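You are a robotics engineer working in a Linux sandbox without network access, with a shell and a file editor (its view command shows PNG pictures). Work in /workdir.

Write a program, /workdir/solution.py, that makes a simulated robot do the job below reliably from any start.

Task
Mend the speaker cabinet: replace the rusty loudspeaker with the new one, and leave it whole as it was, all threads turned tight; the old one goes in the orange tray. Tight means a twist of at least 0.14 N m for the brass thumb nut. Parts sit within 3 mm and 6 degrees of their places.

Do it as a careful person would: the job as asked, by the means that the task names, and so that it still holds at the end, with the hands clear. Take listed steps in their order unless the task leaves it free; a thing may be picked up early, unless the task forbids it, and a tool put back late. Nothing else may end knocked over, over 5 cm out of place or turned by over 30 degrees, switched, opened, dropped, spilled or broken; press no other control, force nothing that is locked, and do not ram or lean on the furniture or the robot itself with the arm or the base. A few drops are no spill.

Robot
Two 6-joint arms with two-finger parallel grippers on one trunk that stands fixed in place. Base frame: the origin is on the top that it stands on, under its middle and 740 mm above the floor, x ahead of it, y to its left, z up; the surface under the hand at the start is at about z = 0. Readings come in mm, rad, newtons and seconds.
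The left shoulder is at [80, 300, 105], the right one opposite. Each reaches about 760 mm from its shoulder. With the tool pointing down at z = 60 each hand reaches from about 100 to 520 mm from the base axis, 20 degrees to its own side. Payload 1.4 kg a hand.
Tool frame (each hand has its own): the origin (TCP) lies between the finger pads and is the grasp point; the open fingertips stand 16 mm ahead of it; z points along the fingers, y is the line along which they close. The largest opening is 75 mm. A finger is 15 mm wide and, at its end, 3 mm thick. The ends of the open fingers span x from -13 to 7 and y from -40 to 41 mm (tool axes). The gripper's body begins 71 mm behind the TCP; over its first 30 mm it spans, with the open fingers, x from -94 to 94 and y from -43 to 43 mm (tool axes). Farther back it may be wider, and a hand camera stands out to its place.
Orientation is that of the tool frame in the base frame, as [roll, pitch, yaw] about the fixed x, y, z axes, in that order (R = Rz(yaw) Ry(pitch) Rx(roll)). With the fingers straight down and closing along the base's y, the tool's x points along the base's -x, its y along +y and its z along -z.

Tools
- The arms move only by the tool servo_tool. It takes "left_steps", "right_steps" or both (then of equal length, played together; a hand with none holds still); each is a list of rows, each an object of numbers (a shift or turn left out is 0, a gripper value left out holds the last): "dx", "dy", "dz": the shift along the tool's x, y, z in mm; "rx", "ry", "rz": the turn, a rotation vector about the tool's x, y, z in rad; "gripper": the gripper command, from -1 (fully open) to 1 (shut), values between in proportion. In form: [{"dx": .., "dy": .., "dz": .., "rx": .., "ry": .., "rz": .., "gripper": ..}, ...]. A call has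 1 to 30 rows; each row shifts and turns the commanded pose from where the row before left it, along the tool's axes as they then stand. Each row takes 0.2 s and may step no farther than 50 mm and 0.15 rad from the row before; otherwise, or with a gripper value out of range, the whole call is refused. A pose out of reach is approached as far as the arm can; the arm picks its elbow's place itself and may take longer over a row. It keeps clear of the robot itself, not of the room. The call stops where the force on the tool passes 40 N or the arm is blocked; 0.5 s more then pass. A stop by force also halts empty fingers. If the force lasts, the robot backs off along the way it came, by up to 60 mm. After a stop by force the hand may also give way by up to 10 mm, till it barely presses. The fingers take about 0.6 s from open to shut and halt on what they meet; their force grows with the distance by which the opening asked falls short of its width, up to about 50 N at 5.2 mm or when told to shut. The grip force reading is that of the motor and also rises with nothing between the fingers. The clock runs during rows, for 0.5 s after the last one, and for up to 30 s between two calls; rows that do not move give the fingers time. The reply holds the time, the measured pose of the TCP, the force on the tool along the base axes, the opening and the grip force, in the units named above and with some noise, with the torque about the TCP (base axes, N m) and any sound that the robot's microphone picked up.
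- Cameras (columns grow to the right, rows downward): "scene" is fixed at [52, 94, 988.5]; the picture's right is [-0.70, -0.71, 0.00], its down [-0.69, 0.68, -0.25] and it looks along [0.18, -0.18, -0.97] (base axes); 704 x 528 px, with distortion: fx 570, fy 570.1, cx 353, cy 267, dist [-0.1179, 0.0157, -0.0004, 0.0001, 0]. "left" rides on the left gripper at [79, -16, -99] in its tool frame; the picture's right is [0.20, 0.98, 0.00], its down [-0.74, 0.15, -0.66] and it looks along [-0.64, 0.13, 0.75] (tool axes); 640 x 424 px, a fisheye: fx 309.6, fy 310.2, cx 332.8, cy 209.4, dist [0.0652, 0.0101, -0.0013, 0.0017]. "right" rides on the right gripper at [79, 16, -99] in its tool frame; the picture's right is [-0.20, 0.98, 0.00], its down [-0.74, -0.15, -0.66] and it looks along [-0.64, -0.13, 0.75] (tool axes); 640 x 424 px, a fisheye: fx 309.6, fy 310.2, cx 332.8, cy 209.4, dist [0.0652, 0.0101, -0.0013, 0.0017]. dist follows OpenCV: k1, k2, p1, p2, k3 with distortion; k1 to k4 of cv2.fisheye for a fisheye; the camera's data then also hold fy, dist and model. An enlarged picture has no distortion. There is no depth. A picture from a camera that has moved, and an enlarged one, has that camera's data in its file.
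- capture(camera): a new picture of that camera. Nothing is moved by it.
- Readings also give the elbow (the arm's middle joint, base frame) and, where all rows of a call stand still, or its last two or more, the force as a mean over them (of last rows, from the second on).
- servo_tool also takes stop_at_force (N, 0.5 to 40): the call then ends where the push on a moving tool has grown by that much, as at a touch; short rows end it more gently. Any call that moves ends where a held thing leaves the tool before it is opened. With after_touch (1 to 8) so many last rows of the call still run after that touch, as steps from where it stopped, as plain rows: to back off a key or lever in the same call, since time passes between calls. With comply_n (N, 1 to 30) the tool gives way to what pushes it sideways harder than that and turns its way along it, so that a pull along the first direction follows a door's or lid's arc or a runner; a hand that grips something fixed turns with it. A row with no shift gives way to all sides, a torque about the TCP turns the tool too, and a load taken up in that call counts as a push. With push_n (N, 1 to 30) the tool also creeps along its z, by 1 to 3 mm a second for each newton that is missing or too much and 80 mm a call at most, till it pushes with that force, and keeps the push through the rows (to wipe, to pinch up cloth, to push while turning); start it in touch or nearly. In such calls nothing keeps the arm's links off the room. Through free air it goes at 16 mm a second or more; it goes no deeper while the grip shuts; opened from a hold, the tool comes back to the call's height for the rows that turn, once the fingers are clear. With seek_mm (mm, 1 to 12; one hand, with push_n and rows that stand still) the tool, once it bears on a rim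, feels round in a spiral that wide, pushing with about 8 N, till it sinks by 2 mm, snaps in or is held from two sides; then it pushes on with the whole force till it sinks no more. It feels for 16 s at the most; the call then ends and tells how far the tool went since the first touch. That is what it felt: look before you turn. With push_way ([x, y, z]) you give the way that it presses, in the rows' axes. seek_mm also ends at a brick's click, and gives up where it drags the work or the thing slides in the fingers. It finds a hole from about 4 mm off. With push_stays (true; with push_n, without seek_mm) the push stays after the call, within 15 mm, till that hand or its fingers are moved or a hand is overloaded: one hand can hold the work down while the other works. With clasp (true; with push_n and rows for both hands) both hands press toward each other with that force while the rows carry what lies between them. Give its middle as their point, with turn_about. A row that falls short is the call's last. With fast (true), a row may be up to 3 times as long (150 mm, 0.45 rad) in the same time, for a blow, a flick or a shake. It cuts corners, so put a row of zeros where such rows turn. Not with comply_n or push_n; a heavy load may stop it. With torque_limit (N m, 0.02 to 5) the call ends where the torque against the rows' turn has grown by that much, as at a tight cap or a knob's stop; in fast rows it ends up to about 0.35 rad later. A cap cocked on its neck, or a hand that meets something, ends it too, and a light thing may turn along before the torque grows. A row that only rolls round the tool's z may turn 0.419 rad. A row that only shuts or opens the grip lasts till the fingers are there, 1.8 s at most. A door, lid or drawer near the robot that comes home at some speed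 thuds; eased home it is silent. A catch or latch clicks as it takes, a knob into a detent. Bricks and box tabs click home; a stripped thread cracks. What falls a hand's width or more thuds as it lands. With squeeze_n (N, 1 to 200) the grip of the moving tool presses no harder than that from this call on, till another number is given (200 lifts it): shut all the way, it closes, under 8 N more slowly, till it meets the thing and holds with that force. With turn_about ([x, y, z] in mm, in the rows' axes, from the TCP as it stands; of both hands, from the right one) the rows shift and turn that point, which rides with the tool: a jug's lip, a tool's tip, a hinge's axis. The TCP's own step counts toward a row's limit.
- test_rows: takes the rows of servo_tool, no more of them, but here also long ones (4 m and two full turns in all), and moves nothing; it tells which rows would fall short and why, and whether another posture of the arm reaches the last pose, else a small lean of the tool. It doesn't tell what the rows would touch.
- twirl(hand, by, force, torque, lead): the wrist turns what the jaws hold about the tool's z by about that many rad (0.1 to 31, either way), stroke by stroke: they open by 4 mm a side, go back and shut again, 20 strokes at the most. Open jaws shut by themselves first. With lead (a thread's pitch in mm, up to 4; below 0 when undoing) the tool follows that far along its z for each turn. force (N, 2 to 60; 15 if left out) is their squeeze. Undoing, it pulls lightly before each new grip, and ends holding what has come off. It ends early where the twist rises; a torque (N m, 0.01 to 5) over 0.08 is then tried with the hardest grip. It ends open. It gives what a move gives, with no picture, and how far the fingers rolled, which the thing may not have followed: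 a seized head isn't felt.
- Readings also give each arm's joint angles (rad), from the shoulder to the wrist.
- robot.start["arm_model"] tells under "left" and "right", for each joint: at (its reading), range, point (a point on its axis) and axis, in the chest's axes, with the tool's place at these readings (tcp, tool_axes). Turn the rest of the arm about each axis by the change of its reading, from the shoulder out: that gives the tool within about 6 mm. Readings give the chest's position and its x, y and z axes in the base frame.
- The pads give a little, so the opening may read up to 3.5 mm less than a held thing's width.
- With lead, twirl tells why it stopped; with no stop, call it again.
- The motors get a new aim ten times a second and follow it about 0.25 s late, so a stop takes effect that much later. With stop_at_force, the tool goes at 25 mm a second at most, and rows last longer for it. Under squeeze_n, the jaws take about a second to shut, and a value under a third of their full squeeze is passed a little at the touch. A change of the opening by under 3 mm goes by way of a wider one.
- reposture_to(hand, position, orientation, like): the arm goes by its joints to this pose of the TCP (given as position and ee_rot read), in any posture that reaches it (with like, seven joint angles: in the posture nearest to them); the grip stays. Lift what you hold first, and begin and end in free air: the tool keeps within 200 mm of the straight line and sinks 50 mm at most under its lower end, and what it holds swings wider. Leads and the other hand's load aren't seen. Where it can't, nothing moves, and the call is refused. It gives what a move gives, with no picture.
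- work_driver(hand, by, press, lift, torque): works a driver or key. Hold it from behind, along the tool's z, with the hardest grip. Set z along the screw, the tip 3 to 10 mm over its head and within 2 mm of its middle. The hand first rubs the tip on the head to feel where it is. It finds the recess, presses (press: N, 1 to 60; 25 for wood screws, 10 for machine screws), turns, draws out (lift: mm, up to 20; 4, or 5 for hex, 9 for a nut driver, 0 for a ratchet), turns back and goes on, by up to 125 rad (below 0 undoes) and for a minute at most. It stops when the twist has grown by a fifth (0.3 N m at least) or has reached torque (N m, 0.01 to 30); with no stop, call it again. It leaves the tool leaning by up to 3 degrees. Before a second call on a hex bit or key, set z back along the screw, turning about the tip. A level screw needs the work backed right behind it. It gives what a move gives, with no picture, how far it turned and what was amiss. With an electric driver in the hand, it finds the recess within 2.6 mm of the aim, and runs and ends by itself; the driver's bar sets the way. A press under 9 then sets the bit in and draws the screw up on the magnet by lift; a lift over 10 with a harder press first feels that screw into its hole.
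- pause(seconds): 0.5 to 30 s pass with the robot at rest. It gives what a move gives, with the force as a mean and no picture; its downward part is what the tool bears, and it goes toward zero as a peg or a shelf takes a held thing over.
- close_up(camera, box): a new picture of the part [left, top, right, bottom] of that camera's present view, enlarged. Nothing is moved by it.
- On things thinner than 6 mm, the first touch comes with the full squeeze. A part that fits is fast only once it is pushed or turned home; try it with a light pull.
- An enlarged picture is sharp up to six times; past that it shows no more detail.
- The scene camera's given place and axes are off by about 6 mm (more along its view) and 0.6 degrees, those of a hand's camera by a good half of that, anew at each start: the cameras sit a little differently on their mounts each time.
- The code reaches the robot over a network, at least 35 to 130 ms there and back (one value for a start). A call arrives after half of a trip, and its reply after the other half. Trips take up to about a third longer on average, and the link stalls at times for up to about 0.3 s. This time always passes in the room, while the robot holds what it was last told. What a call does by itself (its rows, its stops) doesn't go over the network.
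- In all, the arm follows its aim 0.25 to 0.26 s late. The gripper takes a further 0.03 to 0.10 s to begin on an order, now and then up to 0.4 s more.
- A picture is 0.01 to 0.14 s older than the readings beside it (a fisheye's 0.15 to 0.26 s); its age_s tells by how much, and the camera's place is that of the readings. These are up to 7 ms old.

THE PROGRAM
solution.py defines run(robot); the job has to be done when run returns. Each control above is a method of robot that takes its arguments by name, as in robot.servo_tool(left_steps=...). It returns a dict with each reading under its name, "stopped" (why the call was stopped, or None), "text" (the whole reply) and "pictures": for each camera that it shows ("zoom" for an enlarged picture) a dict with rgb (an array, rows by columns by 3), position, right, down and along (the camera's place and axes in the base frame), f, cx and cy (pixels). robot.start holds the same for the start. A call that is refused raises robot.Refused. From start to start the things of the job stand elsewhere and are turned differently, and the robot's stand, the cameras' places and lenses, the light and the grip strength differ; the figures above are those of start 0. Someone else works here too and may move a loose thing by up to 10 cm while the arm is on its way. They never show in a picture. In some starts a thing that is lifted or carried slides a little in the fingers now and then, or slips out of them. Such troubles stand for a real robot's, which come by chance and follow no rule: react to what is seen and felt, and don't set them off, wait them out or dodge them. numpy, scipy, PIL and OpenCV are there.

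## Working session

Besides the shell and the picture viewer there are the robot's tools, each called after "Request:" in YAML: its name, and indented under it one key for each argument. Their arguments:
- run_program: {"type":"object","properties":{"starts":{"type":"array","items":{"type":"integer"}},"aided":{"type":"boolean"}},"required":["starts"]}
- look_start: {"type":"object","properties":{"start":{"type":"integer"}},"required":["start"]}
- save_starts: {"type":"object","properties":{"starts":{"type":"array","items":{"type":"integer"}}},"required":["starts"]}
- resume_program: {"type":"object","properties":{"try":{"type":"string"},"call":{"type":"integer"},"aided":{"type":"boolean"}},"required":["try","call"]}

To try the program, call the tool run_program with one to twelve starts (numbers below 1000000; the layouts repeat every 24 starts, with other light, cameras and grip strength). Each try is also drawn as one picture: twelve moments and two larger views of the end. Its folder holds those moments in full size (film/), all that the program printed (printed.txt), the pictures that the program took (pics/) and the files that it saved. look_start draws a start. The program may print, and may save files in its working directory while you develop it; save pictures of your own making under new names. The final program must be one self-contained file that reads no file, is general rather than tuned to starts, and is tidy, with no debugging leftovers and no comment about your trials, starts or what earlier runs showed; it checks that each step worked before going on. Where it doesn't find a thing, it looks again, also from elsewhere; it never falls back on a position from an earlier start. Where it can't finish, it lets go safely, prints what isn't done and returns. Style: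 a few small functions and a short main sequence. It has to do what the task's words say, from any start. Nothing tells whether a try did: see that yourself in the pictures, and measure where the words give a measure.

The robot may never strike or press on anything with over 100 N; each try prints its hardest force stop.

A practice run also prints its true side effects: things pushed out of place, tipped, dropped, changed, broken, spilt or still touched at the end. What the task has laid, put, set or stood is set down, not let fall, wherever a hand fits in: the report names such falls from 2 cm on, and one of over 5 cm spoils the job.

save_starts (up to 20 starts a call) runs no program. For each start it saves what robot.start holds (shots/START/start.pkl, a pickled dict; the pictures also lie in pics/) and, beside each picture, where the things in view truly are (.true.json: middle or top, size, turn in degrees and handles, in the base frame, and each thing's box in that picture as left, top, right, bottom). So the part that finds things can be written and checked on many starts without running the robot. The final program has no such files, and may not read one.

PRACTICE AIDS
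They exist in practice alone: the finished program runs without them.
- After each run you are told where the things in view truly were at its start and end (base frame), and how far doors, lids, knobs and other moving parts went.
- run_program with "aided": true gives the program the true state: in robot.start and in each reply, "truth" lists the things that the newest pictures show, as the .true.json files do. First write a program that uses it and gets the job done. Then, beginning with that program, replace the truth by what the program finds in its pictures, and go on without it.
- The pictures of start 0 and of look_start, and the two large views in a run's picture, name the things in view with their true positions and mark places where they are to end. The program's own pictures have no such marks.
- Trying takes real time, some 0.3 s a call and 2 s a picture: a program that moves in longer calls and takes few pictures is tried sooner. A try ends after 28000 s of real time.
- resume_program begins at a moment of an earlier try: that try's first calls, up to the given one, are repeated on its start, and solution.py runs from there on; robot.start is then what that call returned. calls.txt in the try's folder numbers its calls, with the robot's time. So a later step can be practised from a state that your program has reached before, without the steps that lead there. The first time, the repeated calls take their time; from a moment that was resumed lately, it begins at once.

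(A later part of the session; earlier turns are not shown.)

View /workdir/v/b.png

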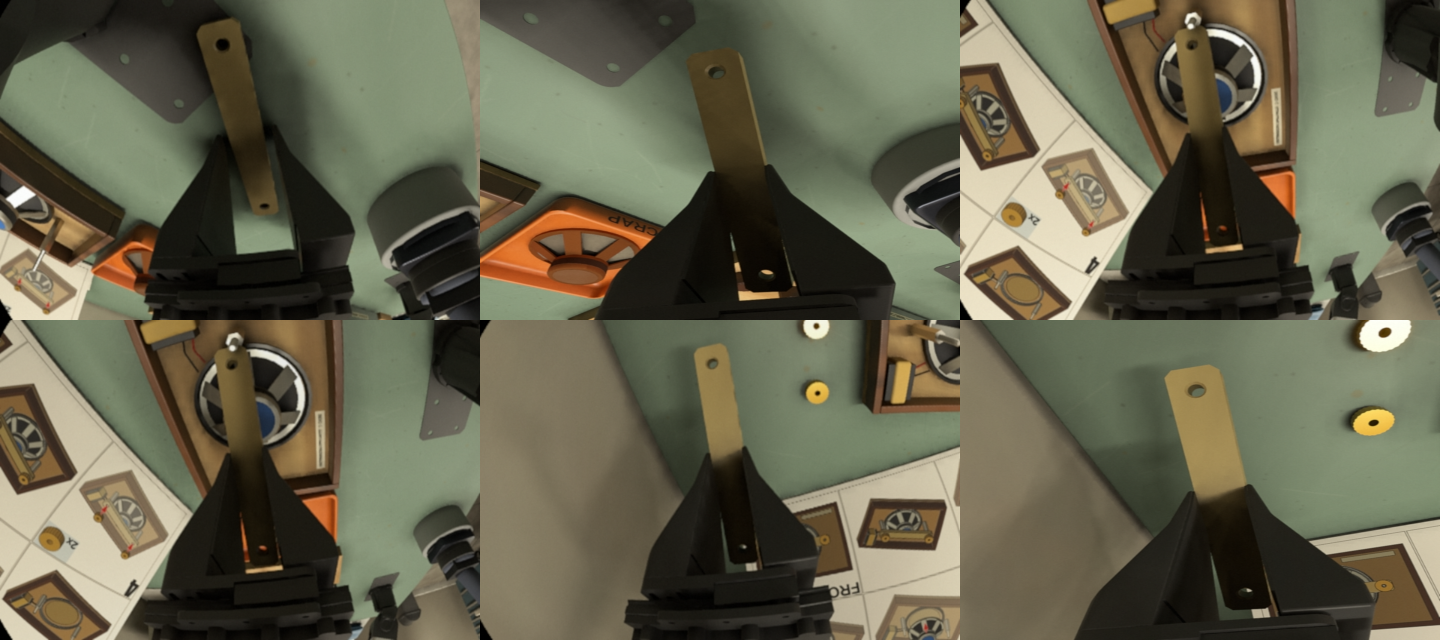

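```bash
cd /workdir/dev; ls -la; cat mk; wc -l core.py job.py hook.py; ls ../runs | tail -20
```

```text
total 69264
drwxr-xr-x 2 agent agent     4096 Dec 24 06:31 .
drwxr-xr-x 9 agent agent     4096 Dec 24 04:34 ..
-rw-r--r-- 1 agent agent 70083596 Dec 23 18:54 S.pkl
-rw-r--r-- 1 agent agent      967 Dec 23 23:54 b1.py
-rw-r--r-- 1 agent agent    26374 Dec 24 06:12 core.py
-rw-r--r-- 1 agent agent    21297 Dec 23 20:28 core_v1.py
-rw-r--r-- 1 agent agent    23171 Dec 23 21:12 core_v2.py
-rw-r--r-- 1 agent agent    23356 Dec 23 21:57 core_v3.py
-rw-r--r-- 1 agent agent    25395 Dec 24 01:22 core_v4.py
-rw-r--r-- 1 agent agent    25737 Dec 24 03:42 core_v5.py
-rw-r--r-- 1 agent agent    25792 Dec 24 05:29 core_v6.py
-rw-r--r-- 1 agent agent    25792 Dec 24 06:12 core_v7.py
-rw-r--r-- 1 agent agent      443 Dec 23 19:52 data.py
-rw-r--r-- 1 agent agent     4567 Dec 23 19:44 dbg.py
-rw-r--r-- 1 agent agent      928 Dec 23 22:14 dr.py
-rw-r--r-- 1 agent agent     1077 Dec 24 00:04 drop.py
-rw-r--r-- 1 agent agent     3557 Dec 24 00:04 drop_v1.py
-rw-r--r-- 1 agent agent     1345 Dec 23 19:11 e1.py
-rw-r--r-- 1 agent agent     1258 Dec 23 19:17 e2.py
-rw-r--r-- 1 agent agent     3331 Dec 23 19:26 e3.py
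-rw-r--r-- 1 agent agent     1566 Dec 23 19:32 e4.py
-rw-r--r-- 1 agent agent     2200 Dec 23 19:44 e5.py
-rw-r--r-- 1 agent agent     1679 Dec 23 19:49 e6.py
-rw-r--r-- 1 agent agent      844 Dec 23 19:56 e7.py
-rw-r--r-- 1 agent agent     1817 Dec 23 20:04 e8.py
-rw-r--r-- 1 agent agent      895 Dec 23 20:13 e9.py
-rw-r--r-- 1 agent agent      512 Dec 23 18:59 fing.npy
-rw-r--r-- 1 agent agent     4379 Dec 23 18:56 fit0.py
-rw-r--r-- 1 agent agent     1469 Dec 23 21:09 fv.py
-rw-r--r-- 1 agent agent     1089 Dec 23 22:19 h1.py
-rw-r--r-- 1 agent agent     1899 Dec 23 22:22 h2.py
-rw-r--r-- 1 agent agent     1731 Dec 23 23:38 h3.py
-rw-r--r-- 1 agent agent     6961 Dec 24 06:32 hook.py
-rw-r--r-- 1 agent agent    42808 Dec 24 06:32 job.py
-rw-r--r-- 1 agent agent    28092 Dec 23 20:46 job_v1.py
-rw-r--r-- 1 agent agent    28713 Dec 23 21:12 job_v2.py
-rw-r--r-- 1 agent agent    28860 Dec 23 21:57 job_v3.py
-rw-r--r-- 1 agent agent    36955 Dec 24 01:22 job_v4.py
-rw-r--r-- 1 agent agent    38875 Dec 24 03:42 job_v5.py
-rw-r--r-- 1 agent agent    40112 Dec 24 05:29 job_v6.py
-rw-r--r-- 1 agent agent    41181 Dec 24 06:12 job_v7.py
-rw-r--r-- 1 agent agent     1324 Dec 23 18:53 lib0.py
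-rw-r--r-- 1 agent agent      741 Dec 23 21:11 logs.py
-rw-r--r-- 1 agent agent     1774 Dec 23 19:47 m1.py
-rw-r--r-- 1 agent agent      951 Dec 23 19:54 m2.py
-rw-r--r-- 1 agent agent     1029 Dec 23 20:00 m3.py
-rwxr-xr-x 1 agent agent       93 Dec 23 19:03 mk
-rw-r--r-- 1 agent agent      923 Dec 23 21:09 o1.py
-rw-r--r-- 1 agent agent     2233 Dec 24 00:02 o10.py
-rw-r--r-- 1 agent agent      902 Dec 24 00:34 o11.py
-rw-r--r-- 1 agent agent      718 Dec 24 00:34 o12.py
-rw-r--r-- 1 agent agent      901 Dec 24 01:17 o13.py
-rw-r--r-- 1 agent agent     1342 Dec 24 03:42 o14.py
-rw-r--r-- 1 agent agent     1013 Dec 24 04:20 o15.py
-rw-r--r-- 1 agent agent     2293 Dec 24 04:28 o16.py
-rw-r--r-- 1 agent agent      860 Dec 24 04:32 o17.py
-rw-r--r-- 1 agent agent      737 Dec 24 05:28 o18.py
-rw-r--r-- 1 agent agent      919 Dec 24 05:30 o19.py
-rw-r--r-- 1 agent agent      214 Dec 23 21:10 o2.py
-rw-r--r-- 1 agent agent      632 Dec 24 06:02 o20.py
-rw-r--r-- 1 agent agent      840 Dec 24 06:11 o21.py
-rw-r--r-- 1 agent agent      491 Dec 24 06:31 o22.py
-rw-r--r-- 1 agent agent     1229 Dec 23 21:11 o3.py
-rw-r--r-- 1 agent agent      409 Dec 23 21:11 o4.py
-rw-r--r-- 1 agent agent      486 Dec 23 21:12 o5.py
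-rw-r--r-- 1 agent agent      618 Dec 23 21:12 o6.py
-rw-r--r-- 1 agent agent     1388 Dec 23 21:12 o7.py
-rw-r--r-- 1 agent agent     1232 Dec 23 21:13 o8.py
-rw-r--r-- 1 agent agent     1646 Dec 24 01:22 o9.py
-rw-r--r-- 1 agent agent      533 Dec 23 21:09 off.py
-rw-r--r-- 1 agent agent     1529 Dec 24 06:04 p1.py
-rw-r--r-- 1 agent agent     1351 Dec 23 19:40 r1.py
-rw-r--r-- 1 agent agent     1190 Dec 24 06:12 resume.py
-rw-r--r-- 1 agent agent      995 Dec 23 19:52 s1.py
-rw-r--r-- 1 agent agent     1359 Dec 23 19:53 s2.py
-rw-r--r-- 1 agent agent      803 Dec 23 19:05 show.py
-rw-r--r-- 1 agent agent      385 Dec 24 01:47 smoke.py
-rw-r--r-- 1 agent agent      825 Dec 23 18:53 t1.py
-rw-r--r-- 1 agent agent     1412 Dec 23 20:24 t10.py
-rw-r--r-- 1 agent agent      688 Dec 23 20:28 t11.py
-rw-r--r-- 1 agent agent      751 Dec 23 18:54 t2.py
-rw-r--r-- 1 agent agent     1826 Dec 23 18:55 t3.py
-rw-r--r-- 1 agent agent     1428 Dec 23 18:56 t4.py
-rw-r--r-- 1 agent agent      764 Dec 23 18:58 t5.py
-rw-r--r-- 1 agent agent     3052 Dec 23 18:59 t6.py
-rw-r--r-- 1 agent agent     2277 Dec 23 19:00 t7.py
-rw-r--r-- 1 agent agent      664 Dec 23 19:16 t8.py
-rw-r--r-- 1 agent agent      944 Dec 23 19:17 t9.py
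-rw-r--r-- 1 agent agent     2503 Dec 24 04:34 toss.py
-rw-r--r-- 1 agent agent     1022 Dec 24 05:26 ts.py
-rw-r--r-- 1 agent agent     1200 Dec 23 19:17 viz.py
#!/bin/bash
cd /workdir/dev; cat "$@" > ../solution.py; python3 -m py_compile ../solution.py
  547 core.py
  826 job.py
  108 hook.py
 1481 total
031_start36
031_start39
031_start5
031_start8
032_start112
032_start113
032_start114
032_start115
032_start116
032_start117
032_start118
032_start119
032_start120
032_start121
032_start122
032_start123
033_start19
034_start115
035_start115
036_start115
```

```bash
cd /workdir/dev; cat core.py
```

```text
"""Swap the loudspeaker of a speaker cabinet with the right arm, guided by its hand camera."""
from contextlib import suppress
from dataclasses import dataclass
from itertools import islice, product
from typing import Callable

import cv2
import numpy as np
from scipy.ndimage import gaussian_filter1d
from scipy.optimize import least_squares
from scipy.spatial.transform import Rotation

UP = np.array([0.0, 0.0, 1.0])
TIP = 14.5
MOUNT_AXES = [[-0.20265, -0.73818, -0.64344], [0.97925, -0.15268, -0.13326], [0.00013, -0.6571, 0.7538]]
MOUNT_PLACE = [79.0, 16.0, -99.4]
BODY = [(x, y, -68) for x in (-94, -45, 15) for y in (-43, 0, 43)] + [(-94, -43, -101), (-94, 43, -101), (96, 16, -99), (79, 33, -99), (79, -1, -99), (83, 16, -80)]
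BRIGHT, RED, BRASS, BLUE, EITHER = range(5)
ANY_COLOUR = np.float32([1, 0.6, 0, 0.6])
CELL = 4.0
TABLE = np.moveaxis(np.mgrid[0:560:CELL, -800:240:CELL, 0:1], 0, -1)[:, :, 0]


class Trouble(Exception):
    """The job can't go on."""


class Upset(Trouble):
    """Something slipped, moved or didn't fit: the step has to be begun again."""


# ---------------------------------------------------------------- poses

def pose(place=(0, 0, 0), turn=(0, 0, 0)):
    T = np.eye(4)
    turn = np.asarray(turn, float)
    T[:3, :3] = cv2.Rodrigues(turn)[0] if turn.ndim == 1 else Rotation.from_matrix(turn).as_matrix()
    T[:3, 3] = place
    return T


def inverse(T):
    out = np.eye(4)
    out[:3, :3] = T[:3, :3].T
    out[:3, 3] = -T[:3, :3].T @ T[:3, 3]
    return out


def apply(T, points):
    return np.asarray(points) @ T[:3, :3].T + T[:3, 3]


def turn_of(T):
    return Rotation.from_matrix(T[:3, :3]).as_rotvec()


def yaw_of(T):
    return np.arctan2(T[1, 0], T[0, 0])


def gap(A, B):
    """Shift and turn, in the outer axes, that take pose A to pose B."""
    return np.r_[B[:3, 3] - A[:3, 3], turn_of(B @ inverse(A))]


def flat(place, yaw=0.0):
    return pose(place, yaw * UP)


def hanging(place, yaw=0.0, lean=0.0):
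    """Hand pose with the fingers down; at yaw 0 the camera is on the robot's side."""
    return flat(place, yaw) @ pose(turn=(0, np.pi - lean, 0))


def raised(T, height):
    return pose(height * UP) @ T


def skew(grasp):
    """How far a grasp, in a thing's frame, is from one straight down on its middle."""
    return np.arccos(np.clip(-grasp[2, 2], -1, 1)) + max(abs(grasp[0, 3]) - 10, 0) / 20


def way_out(hand):
    """The way up between the fingers."""
    way = UP - hand[2, 1] * hand[:3, 1]
    return way / np.linalg.norm(way)


def between(A, B, stride, turn=0.135):
    """Evenly spaced poses on the straight way from A to B."""
    way = gap(A, B)
    count = int(np.ceil(max(np.linalg.norm(way[:3]) / stride, np.linalg.norm(way[3:]) / turn, 1)))
    return [pose(A[:3, 3] + s * way[:3], s * way[3:]) @ pose(turn=A[:3, :3]) for s in np.arange(1, count + 1) / count]


def wrap(angle, period=2 * np.pi):
    return (angle + period / 2) % period - period / 2


# ---------------------------------------------------------------- outlines
# An outline has one row per sample: point, tangent, and the colour channel that rises to the tangent's left.

def line(a, b, channel, n):
    a, b = np.array(a, float), np.array(b, float)
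    share = (np.arange(n)[:, None] + 0.5) / n
    return np.c_[a + (b - a) * share, np.tile((b - a) / np.linalg.norm(b - a), (n, 1)), np.full(n, channel)]


def circle(centre, radius, channel, n, sense=1):
    angle = (np.arange(n) + 0.5) * 2 * np.pi / n
    out = np.c_[np.cos(angle), np.sin(angle), 0 * angle]
    return np.c_[centre + radius * out, sense * np.cross(UP, out), np.full(n, channel)]


def near_rim(eye, radius, height, n):
    rim = circle((0, 0, height), radius, EITHER, n)
    return rim[rim[:, :2] @ eye[:2] > 3 * radius ** 2]


def drum(eye, radius, bottom, top, channel, n):
    """Silhouette of a cylinder about z, seen from any side."""
    parts, bearing, off = [], np.arctan2(eye[1], eye[0]), np.hypot(*eye[:2])
    for z in (bottom, top):
        rim = circle((0, 0, z), radius, channel, n, np.sign(eye[2] - z))
        parts.append(rim[(rim[:, :2] @ eye[:2] > radius ** 2) == ((eye[2] > z) != (z == top))])
    for side in (-1, 1):
        ends = apply(flat((0, 0, 0), bearing + side * np.arccos(radius / max(off, radius))), [(radius, 0, bottom), (radius, 0, top)])
        parts.append(line(*ends[::side], channel, int(n * (top - bottom) / (6.3 * radius) * off / np.linalg.norm(eye))))
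    return np.vstack(parts)


def beside(rows, eye, height, radius):
    """The rows that show beside a disc about z."""
    share = (height - rows[:, 2:3]) / (eye[2] - rows[:, 2:3])
    return rows[np.linalg.norm(rows[:, :2] + (eye[:2] - rows[:, :2]) * share, axis=1) > radius]


def cabinet_outline(eye):
    parts = [drum(eye, 51.57, 12.1, 16.7, BRIGHT, 72) * (1, 1, 1, -1, -1, -1, 1)]
    for out, far, half in (((1, 0, 0), 105, 75), ((0, 1, 0), 75, 105), ((-1, 0, 0), 105, 75), ((0, -1, 0), 75, 105)):
        out = np.array(out, float)
        along, side = np.cross(UP, out), eye @ out

        def rounded(axis, radius):
            sight = np.array([axis - side, 30.64 - eye[2]])
            sight *= radius / np.linalg.norm(sight)
            return (axis - sight[1]) * out + (30.64 + sight[0]) * UP

        if side < far:
            mid = rounded(far - 1.36, 1.36)
            parts.append(line(mid - along * (half - 4), mid + along * (half - 4), RED, half // 2))
        mid = (far - 7.95) * out + 12.1 * UP if side < far - 8 else rounded(far - 6.59, -1.36)
        parts.append(line(mid - along * (half - 16), mid + along * (half - 16), BRIGHT, half // 4))
    label = [(-90, -63.55, 12.1), (-20, -63.55, 12.1), (-20, -54.5, 12.1), (-90, -54.5, 12.1)]
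    parts += [line(label[i], label[(i + 1) % 4], BRIGHT, (14, 3)[i % 2]) for i in range(4) if i or eye[1] > -75]
    return np.vstack(parts)


def nut_outline(eye):
    parts = [drum(eye, 10.87, 3.75, 13, BRASS, 96), beside(drum(eye, 6.9, 0, 3.7, BRASS, 60), eye, 3.75, 11.5)]
    slant = (eye[2] - 8) / np.linalg.norm(eye)
    if slant > 0.2:
        parts += [near_rim(eye, 10.87, 13, 48), circle((0, 0, 13), 2.8, EITHER, 40)]
    if slant < -0.2:
        parts[0] = beside(parts[0], eye, 0, 6.9)
        parts += [near_rim(eye, 10.87, 3.75, 48), near_rim(eye, 6.9, 3.75, 48), near_rim(eye, 6.9, 0, 48), circle((0, 0, 0), 3.7, EITHER, 24)]
    return np.vstack(parts)


def bar_outline(eye):
    faces = {0: eye[2] < 0, 9: eye[2] > 9}
    parts = [circle((x, 0, z), 4, EITHER, 24) for x in (-60, 60) for z in faces if faces[z] and abs(eye[2]) > 0.3 * np.linalg.norm(eye)]
    corners = np.array([(-68, -10), (68, -10), (71, -7), (71, 7), (68, 10), (-68, 10), (-71, 7), (-71, -7)])
    for a, b, n in zip(corners, np.roll(corners, -1, 0), (30, 3, 12, 3) * 2):
        facing = (eye[:2] - a) @ (b[1] - a[1], a[0] - b[0]) > 0
        parts += [line((*a, z), (*b, z), EITHER, n) for z in faces if faces[z] != facing]
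    return np.vstack(parts)


def speaker_outline(eye, disc=EITHER):
    flange = np.vstack([drum(eye, 46, 0, 2.5, EITHER, 96), circle((0, 0, 5), 39.6, EITHER, 24)])
    magnet = np.vstack([circle((0, 0, z), 21.7, EITHER, 40) for z in (33.2, 36.3)])
    facing = magnet[:, :2] @ eye[:2] > 1000
    return np.vstack([circle((0, 0, 38), 17, disc, 48), magnet[facing == (magnet[:, 2] < 35)], beside(beside(flange, eye, 38, 24), eye, 21, 24)])


def new_speaker_outline(eye):
    return speaker_outline(eye, BLUE)


def tray_outline(eye):
    parts = []
    for out, far, half in (((1, 0, 0), 64, 70), ((0, 1, 0), 80, 54), ((-1, 0, 0), 64, 70), ((0, -1, 0), 80, 54)):
        out = np.array(out, float)
        mid = far * out + 24 * UP if eye @ out < far + 0.15 * eye[2] else (far - 4) * out
        parts.append(line(mid - np.cross(UP, out) * half, mid + np.cross(UP, out) * half, RED, half // 2))
    return np.vstack(parts)


def finger_outline(eye):
    edges = [((5.35, -37.5, 14.5), (-3.85, -37.5, 14.5)), ((-5.68, -37.52, 14.02), (-24.35, -38.19, -4.59)),
             ((7.11, -43.34, -7.65), (5.68, -41.05, 13.93)), ((7.98, -46.41, -20.9), (7.74, -45.21, -17.27)),
             ((-3.19, 37.5, 14.32), (5.59, 37.5, 14.48)), ((-25.36, 38.25, -6.11), (-5.32, 37.52, 14.12)),
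             ((5.7, 41.05, 13.64), (7.28, 44.25, -10.18)), ((7.56, 45.01, -14.53), (7.83, 46.42, -18.56))]
    return np.vstack([line(a, b, BRIGHT, 14) for a, b in edges])


def hand_hulls(opening):
    """Convex pieces, in the hand's frame, that cover the fingers and the gripper's body."""
    hulls = [[(x, y, -60) for x in (14, -95) for y in np.linspace(-70, 70, 8)]]
    for side in (-1, 1):
        tip = [(x, y, TIP + 1) for x in (6.5, -5) for y in (-0.6, 4.4)]
        waist = [(x, y, -12) for x in (8.5, -31) for y in (-0.6, 8)]
        root = [(x, y, -60) for x in (12, -60) for y in (-0.6, 30)]
        hulls += [[(x, side * (y + opening / 2), z) for x, y, z in part] for part in (tip + waist, waist + root)]
    return hulls


def finger_points(opening):
    z = np.linspace(-60, TIP, 14)
    back, front, thick = (np.interp(z, (-60, -12, TIP), ends) for ends in ((-60, -31, -5), (12, 8.5, 6), (20, 8, 4)))
    return np.vstack([np.c_[x, side * (opening / 2 + y), z] for x in np.linspace(back, front, 5) for y in (0 * z, thick) for side in (-1, 1)])


# ---------------------------------------------------------------- pictures

def project(pic, points):
    x, y, z = np.moveaxis(points, -1, 0)
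    if pic.get("model") == "fisheye":
        r = np.hypot(x, y) + 1e-9
        angle = np.arctan2(r, z)
        scale = angle * np.polyval([*pic["dist"][::-1], 1], angle ** 2) / r
    else:
        scale = 1 / np.maximum(z, 1.0)
        if "dist" in pic:
            k = pic["dist"]
            scale = scale * np.polyval([k[4], k[1], k[0], 1], np.minimum((x * x + y * y) * scale ** 2, 1.0))
    return np.stack([pic["cx"] + pic["f"] * x * scale, pic["cy"] + pic.get("fy", pic["f"]) * y * scale], -1)


def sample(image, pixels):
    pixels = pixels.astype(np.float32)
    return cv2.remap(image, pixels[..., 0], pixels[..., 1], cv2.INTER_LINEAR)


class View:
    """A picture, its camera's pose, and a mask of what isn't hidden."""

    def __init__(self, pic, camera):
        self.pic, self.camera = pic, camera
        red, green, blue = np.moveaxis(pic["rgb"].astype(np.float32), -1, 0)
        brass = 150 * (red + green - 2 * blue) / (red + green + 16)
        self.channels = np.dstack([(red + green + blue) / 3, 2 * (red - green), brass, blue - red])
        self.clear = np.zeros(red.shape, np.uint8)
        self.clear[4:-4, 4:-4] = 1

    def pixels(self, points, frame=np.eye(4)):
        return project(self.pic, apply(inverse(self.camera) @ frame, points))

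    def hide(self, frame, hulls):
        for hull in hulls:
            corners = np.clip(self.pixels(np.array(hull, float), frame), -5000, 5000)
            cv2.fillConvexPoly(self.clear, cv2.convexHull(np.int32(corners)), 0)
        return self

    def edges(self, frame, outline, reach):
        """For each sample: the best edge within `reach` pixels, its normal, its weight, and whether it is in view."""
        at = self.pixels(outline[:, :3], frame)
        along = self.pixels(outline[:, :3] + 0.1 * outline[:, 3:6], frame) - at
        along /= np.linalg.norm(along, axis=1, keepdims=True) + 1e-12
        normal = along[:, ::-1] * (1, -1)
        step = 1.0 if reach > 5 else 0.5
        offsets = np.arange(-reach - 2, reach + 2.1, step)
        grid = at[:, None] + offsets[:, None] * normal[:, None]
        values = sum(sample(self.channels, grid + k * along[:, None]) for k in range(-2, 3)) / 5
        rows, channel = np.arange(len(at)), outline[:, 6:].astype(int)
        slopes = gaussian_filter1d(values, (0.8 if reach < 8 else 1.3) / step, axis=1, order=1) / step
        slope = np.where(channel == EITHER, np.linalg.norm(slopes * ANY_COLOUR, axis=2), slopes[rows, :, channel[:, 0] % EITHER])
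        contrast = slope / np.where(channel == BRASS, 70, gaussian_filter1d(values[..., BRIGHT], 2 / step) + 15)
        peak = (slope >= np.roll(slope, -1, 1)) & (slope > np.roll(slope, 1, 1)) & (abs(offsets) <= reach)
        peak &= sample(self.clear, grid) > 0
        merit = np.where(peak, (np.minimum(contrast, 0.12) + 0.1 * contrast) * np.exp(-0.5 * (offsets / reach) ** 2), -1)
        best = np.clip(merit.argmax(1), 1, len(offsets) - 2)
        a, b, c = (slope[rows, best + k] for k in (-1, 0, 1))
        offset = offsets[best] + step * np.clip(0.5 * (a - c) / np.minimum(a - 2 * b + c, -1e-6), -1, 1)
        shown = sample(self.clear, at[:, None])[:, 0] > 0
        weight = shown * peak[rows, best] * np.clip((contrast[rows, best] - 0.02) / 0.04, 0, 1)
        return at + offset[:, None] * normal, normal, weight, shown

    def candidates(self, outline, centre, span, frames, cell, count=4):
        """The frames, shifted level to within `span` of a centre, whose outlines match the picture best."""
        eye = self.camera[:3, 3] - centre
        shapes = [outline(apply(inverse(frame), eye)) for frame in frames]
        n = int(span / cell)
        rim = int(max(abs(apply(frame, shape[:, :3])[:, :2]).max() for frame, shape in zip(frames, shapes)) / cell) + 2
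        ticks = np.arange(-n - rim, n + rim + 1) * cell
        plane = np.dstack([*np.meshgrid(ticks, ticks, indexing="ij"), np.zeros((len(ticks),) * 2)]) + centre
        layers, scores = {}, []

        def layer(level, channel):
            if (level, channel) not in layers:
                at = self.pixels(plane + level * UP)
                image, shown = cv2.GaussianBlur(sample(self.channels, at), (0, 0), 1), cv2.erode(sample(self.clear, at), None)
                scale = 0.06 * (70 if channel == BRASS else image[..., BRIGHT] + 15)
                slopes = np.array(np.gradient(image, axis=(0, 1))) * (shown / scale)[..., None]
                strongest = np.argmax(np.hypot(*slopes) * (ANY_COLOUR if channel == EITHER else np.eye(4)[channel]), -1)
                layers[level, channel] = [*np.take_along_axis(slopes, strongest[None, ..., None], -1)[..., 0], shown]
            return layers[level, channel]

        for frame, shape in zip(frames, shapes):
            shape = shape[::len(shape) // 70 + 1]
            total, seen = np.zeros((2, 2 * n + 1, 2 * n + 1), np.float32)
            points, along = apply(frame, shape[:, :3]), shape[:, 3:6] @ frame[:3, :3].T
            along = along[:, :2] - along[:, 2:] * eye[:2] / eye[2] + 1e-9
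            along /= np.linalg.norm(along, axis=1, keepdims=True)
            for (i, j, k), (tx, ty), channel in zip(np.int32(np.round(points / cell)) + (rim, rim, 0), along.tolist(), shape[:, 6]):
                gx, gy, shown = (part[i:i + 2 * n + 1, j:j + 2 * n + 1] for part in layer(k * cell, int(channel)))
                across = gy * tx - gx * ty
                total += np.clip((abs(across) if channel == EITHER else across) - 1.5 * abs(gx * tx + gy * ty), 0, 1)
                seen += shown
            scores.append(total / np.maximum(seen, 0.6 * len(shape)))
        scores, axes = np.array(scores), np.array(frames)[:, :3, 2]
        for _ in range(count):
            k, i, j = np.unravel_index(scores.argmax(), scores.shape)
            yield pose(plane[i + rim, j + rim]) @ frames[k], scores[k, i, j]
            scores[axes @ axes[k] > 0.9, max(i - 5, 0):i + 6, max(j - 5, 0):j + 6] = 0

    def tints(self, points=TABLE):
        """The tint at each point of a grid, and which of them are in view."""
        at = self.pixels(points)
        logs = np.log(sample(cv2.GaussianBlur(self.pic["rgb"], (0, 0), 1), at) + np.float32(4))
        return logs[..., 1:2] - logs[..., ::2], (sample(self.clear, at) > 0) & (apply(inverse(self.camera), points)[..., 2] > 0)

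    def spoke_turn(self, frame):
        """How far a speaker's six spokes are turned from its frame's x."""
        ring = circle((0, 0, 12), 33, BRIGHT, 120)[:, :3]
        facing = np.maximum(ring[:, :2] @ apply(inverse(frame), self.camera[:3, 3])[:2], 0)
        light = np.log(sample(self.channels, self.pixels(ring, frame)[None])[0, :, BRIGHT] + 10)
        spoke = facing * (light > np.mean(np.percentile(light[facing > 0], (15, 75))))
        return np.angle(spoke @ (ring[:, 0] + 1j * ring[:, 1]) ** 6) / 6


def fit(views, guess, outline, doubt, reach, axes=np.eye(4)):
    """Fit a thing's outline to the edges in the views. `doubt` is the guess's spread along and about `axes`.

    Returns the pose and the share of the visible outline that lies on an edge."""
    x, prior = np.zeros(6), np.diag(1 / np.square(doubt))

    def placed(x):
        return guess @ axes @ pose(x[:3], x[3:]) @ inverse(axes)

    def misses(x):
        frame = placed(x)
        return np.concatenate([((v.pixels(o[:, :3], frame) - e[0]) * e[1]).sum(1) for v, o, e in zip(views, shapes, found)])

    for span in [s for s in (40, 28, 20, 14, 9, 6, 4, 3, 3) if s <= reach]:
        shapes = [outline(apply(inverse(placed(x)), v.camera[:3, 3])) for v in views]
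        found = [v.edges(placed(x), o, span) for v, o in zip(views, shapes)]
        weight, shown = (np.concatenate([e[k] for e in found]) for k in (2, 3))
        miss = misses(x)
        slope = np.stack([(misses(x + d) - miss) * 1e4 for d in np.eye(6) * 1e-4], 1)
        for tolerance in (0.6, 0.35, 0.25, 0.2):
            w = weight / (1 + (miss / (span * tolerance)) ** 2) ** 2 / (0.3 * span) ** 2
            change = -np.linalg.solve(slope.T @ (slope * w[:, None]) + prior, slope.T @ (w * miss) + prior @ x)
            x, miss = x + change, miss + slope @ change
    near = abs(miss) < np.where(np.vstack(shapes)[:, 6] == BRASS, 2, 1.2)
    return placed(x), (weight * near).sum() / max(shown.sum(), 0.35 * len(shown))


def best(results):
    return max(results, key=lambda result: result[1])


def ranked(results):
    return sorted(results, key=lambda result: -result[1])


def search(views, guess, outline, doubt, reach, spread):
    """The best fit from a small grid of starting places."""
    starts = [guess @ pose((x, y, 0)) for x in (0, -spread, spread) for y in (0, -spread, spread)]
    return best(fit(views, start, outline, doubt, reach) for start in starts)


# ---------------------------------------------------------------- the arm

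class Arm:
    """The right arm, moved by where its fingers truly are rather than where they are read."""

    def __init__(self, robot):
        self.robot, self.reply = robot, robot.start
        model = robot.start["arm_model"]["right"]
        self.used = [i for i, axis in enumerate(model["axis"]) if any(axis)]
        chest = np.array(robot.start["chest position"])
        self.axes = np.array(model["axis"])[self.used]
        self.axes /= np.linalg.norm(self.axes, axis=1, keepdims=True)
        self.pivots = np.array(model["point"])[self.used] + chest
        self.home, self.limits = np.array(model["at"])[self.used], np.array(model["range"])[self.used]
        self.home_tool = pose(model["tcp"] + chest, np.transpose(model["tool_axes"]))
        self.wrist = [self.pivots[4] - 43 * self.axes[4] + a * self.axes[3] + b * UP for a in (-29, 29) for b in (-29, 29)]
        self.errors = np.zeros(20)
        self.mount = pose(MOUNT_PLACE, MOUNT_AXES)

    def chain(self, joints):
        frames = [np.eye(4)]
        for axis, pivot, angle in zip(self.axes, self.pivots, joints - self.home):
            frames.append(frames[-1] @ pose(pivot, axis * angle) @ pose(-pivot))
        return frames[1:]

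    def read_at(self, joints):
        return self.chain(joints)[-1] @ self.home_tool

    def bearing(self, place):
        return np.arctan2(*(place[:2] - self.pivots[0, :2])[::-1])

    def true_at(self, joints, errors=None):
        """The hand's pose with joint offsets, sag, and small errors of base and tool."""
        e = self.errors if errors is None else errors
        sag = np.r_[0, e[18:20] * (np.sin(joints[1]) - 0.3, np.sin(joints[1] + joints[2]) - 1), 0, 0, 0]
        return pose(e[6:9], e[9:12]) @ self.read_at(joints + e[:6] + sag) @ pose(e[12:15], e[15:18])

    def solve(self, target, model, joints=None):
        """Joint angles at which `model` gives the target, or None."""
        if joints is None:
            bearing = self.bearing(target[:, 3])
            joints = np.array([bearing, 0.3, 1.6, 1.25, 1.57, wrap(bearing + np.pi - yaw_of(target))])
        for _ in range(25):
            here = model(joints)
            miss = gap(here, target)
            if abs(miss * (1, 1, 1, 300, 300, 300)).max() < 0.01:
                return joints
            frames = self.chain(joints)
            axes = np.array([f[:3, :3] @ a for f, a in zip(frames, self.axes)])
            arms = here[:3, 3] - np.array([apply(f, p) for f, p in zip(frames, self.pivots)])
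            change = np.linalg.lstsq(np.c_[np.cross(axes, arms), axes].T, miss, rcond=None)[0]
            joints = joints + change / max(1, abs(change).max() / 0.4)
        return None

    def posture(self, target, joints):
        """Joint angles for a pose; where the wrist can't bend far enough, the hand leans outward instead."""
        bearing = self.bearing(target[:, 3])
        axis = np.array([np.sin(bearing), -np.cos(bearing), 0])
        for lean in np.arange(0, 0.7, 0.012):
            found = self.solve(pose(target[:3, 3], lean * axis) @ pose(turn=target[:3, :3]), self.true_at, joints)
            if found is not None and found[3] < self.limits[3, 1] - 0.015 and found[2] > 0.45:
                return found
        raise Trouble("a pose is out of reach")

    def slack(self, joints):
        return min((joints - self.limits[:, 0]).min(), (self.limits[:, 1] - joints).min())

    def arc(self, start, end, stride=25.0, turn=0.13, lead=1.0):
        """Poses on the way round the arm's base; with `lead` under 1 the hand turns early, over 1 late."""
        def polar(T):
            bearing = self.bearing(T[:, 3])
            tilt = (flat((0, 0, 0), -bearing) @ T @ hanging((0, 0, 0)))[:3, :3]
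            return np.r_[bearing, np.hypot(*(T[:2, 3] - self.pivots[0, :2])), T[2, 3], Rotation.from_matrix(tilt).as_euler("ZYX")]

        def along(share):
            state = a + (b - a) * np.repeat([share, share ** lead if lead >= 1 else 1 - (1 - share) ** (1 / lead)], 3)
            tilt = pose((state[1], 0, state[2]), Rotation.from_euler("ZYX", state[3:]).as_matrix())
            return flat((*self.pivots[0, :2], 0), state[0]) @ tilt @ hanging((0, 0, 0))

        a, b = polar(start), polar(end)
        length = np.linalg.norm((b - a)[:3] * (max(a[1], b[1]), 1, 1))
        angle = abs(b[0] - a[0]) + np.linalg.norm((b - a)[3:]) * max(lead, 1 / lead)
        count = int(max(length / stride, angle / turn)) + 1
        return [along(k / count) for k in range(1, count + 1)]

    def joints(self):
        turn = Rotation.from_euler("xyz", self.reply["right_ee_rot"]).as_matrix()
        coarse = np.array(self.reply["right_joint angles"])[self.used]
        fine = self.solve(pose(self.reply["right_position"], turn), self.read_at, coarse)
        return coarse if fine is None else fine

    def hand(self):
        return self.true_at(self.joints())

    def opening(self):
        return self.reply["right_gripper_width"]

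    def push(self):
        return self.reply["right_force"][2]

    def twist(self):
        return self.reply["right_moment"][2]

    def call(self, rows, **options):
        self.reply = self.robot.servo_tool(right_steps=rows, **options)
        return self.reply["stopped"]

    def rows(self, poses, stride, turn):
        """The steps, none longer than `stride` or `turn`, that lead through the poses."""
        joints, rows = self.joints(), []
        last = self.read_at(joints)
        for target in poses:
            joints = self.posture(target, joints)
            for aim in between(last, self.read_at(joints), stride, turn):
                step, last = inverse(last) @ aim, aim
                rows.append(dict(zip(("dx", "dy", "dz", "rx", "ry", "rz"), map(float, np.r_[step[:3, 3], turn_of(step)]))))
        return rows

    def follow(self, poses, **options):
        """Go through the poses, one a row; returns why the move was stopped, if it was."""
        rows = self.rows(poses, 48, 0.44 if options.get("fast") else 0.148)
        for first in range(0, len(rows), 30):
            if self.call(rows[first:first + 30], **options):
                break
        return self.reply["stopped"]

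    def reaches(self, above, target):
        """Whether the robot lets the hand go round to one pose and down from there to another."""
        way = self.arc(self.hand(), above, 120, 0.7) + [target]
        return "fall short" not in self.robot.test_rows(right_steps=self.rows(way, 200, 1))["text"]

    def move(self, target, stride=25.0, **options):
        return self.follow(between(self.hand(), target, stride), **options)

    def grip(self, opening, **options):
        self.call([{"gripper": float(np.clip(1 - opening / 37.5, -1, 1))}, {}], **options)

    def picture(self, box=None):
        if box is None:
            return self.robot.capture(camera="right")["pictures"]["right"]
        return self.robot.close_up(camera="right", box=[int(v) for v in box])["pictures"]["zoom"]

    def view(self, pic, joints):
        hand = self.true_at(joints)
        return View(pic, hand @ self.mount).hide(hand, hand_hulls(self.opening()))

    def calibrate(self, sightings, cabinet):
        """Fit the arm's errors to (joints, hand pose in the cabinet's frame) pairs.

        Returns the cabinet's pose and the largest miss in mm."""
        doubt = np.r_[0.01, 0.015, 0.02, 0.04, 0.04, 0.05, [30] * 3, [0.008] * 3, [1.5] * 3, [0.007] * 3, 0.02, 0.02]

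        def misses(x):
            frame = flat((x[20], x[21], 0), x[22])
            seen = [gap(self.true_at(q, x[:20]), frame @ hand) / np.r_[[0.5] * 3, [0.0025] * 3] for q, hand in sightings]
            anchor = gap(self.true_at(self.home, x[:20]), self.home_tool)[:3] / 5
            return np.r_[np.concatenate(seen), x[:20] / doubt, anchor]

        start = np.r_[self.errors, cabinet[:2, 3], yaw_of(cabinet)]
        x = least_squares(misses, start, x_scale=np.r_[doubt, 5, 5, 0.05], loss="soft_l1", f_scale=2, max_nfev=25).x
        self.errors, cabinet = x[:20], flat((x[20], x[21], 0), x[22])
        return cabinet, max(np.linalg.norm(gap(self.true_at(q), cabinet @ hand)[:3]) for q, hand in sightings)
```

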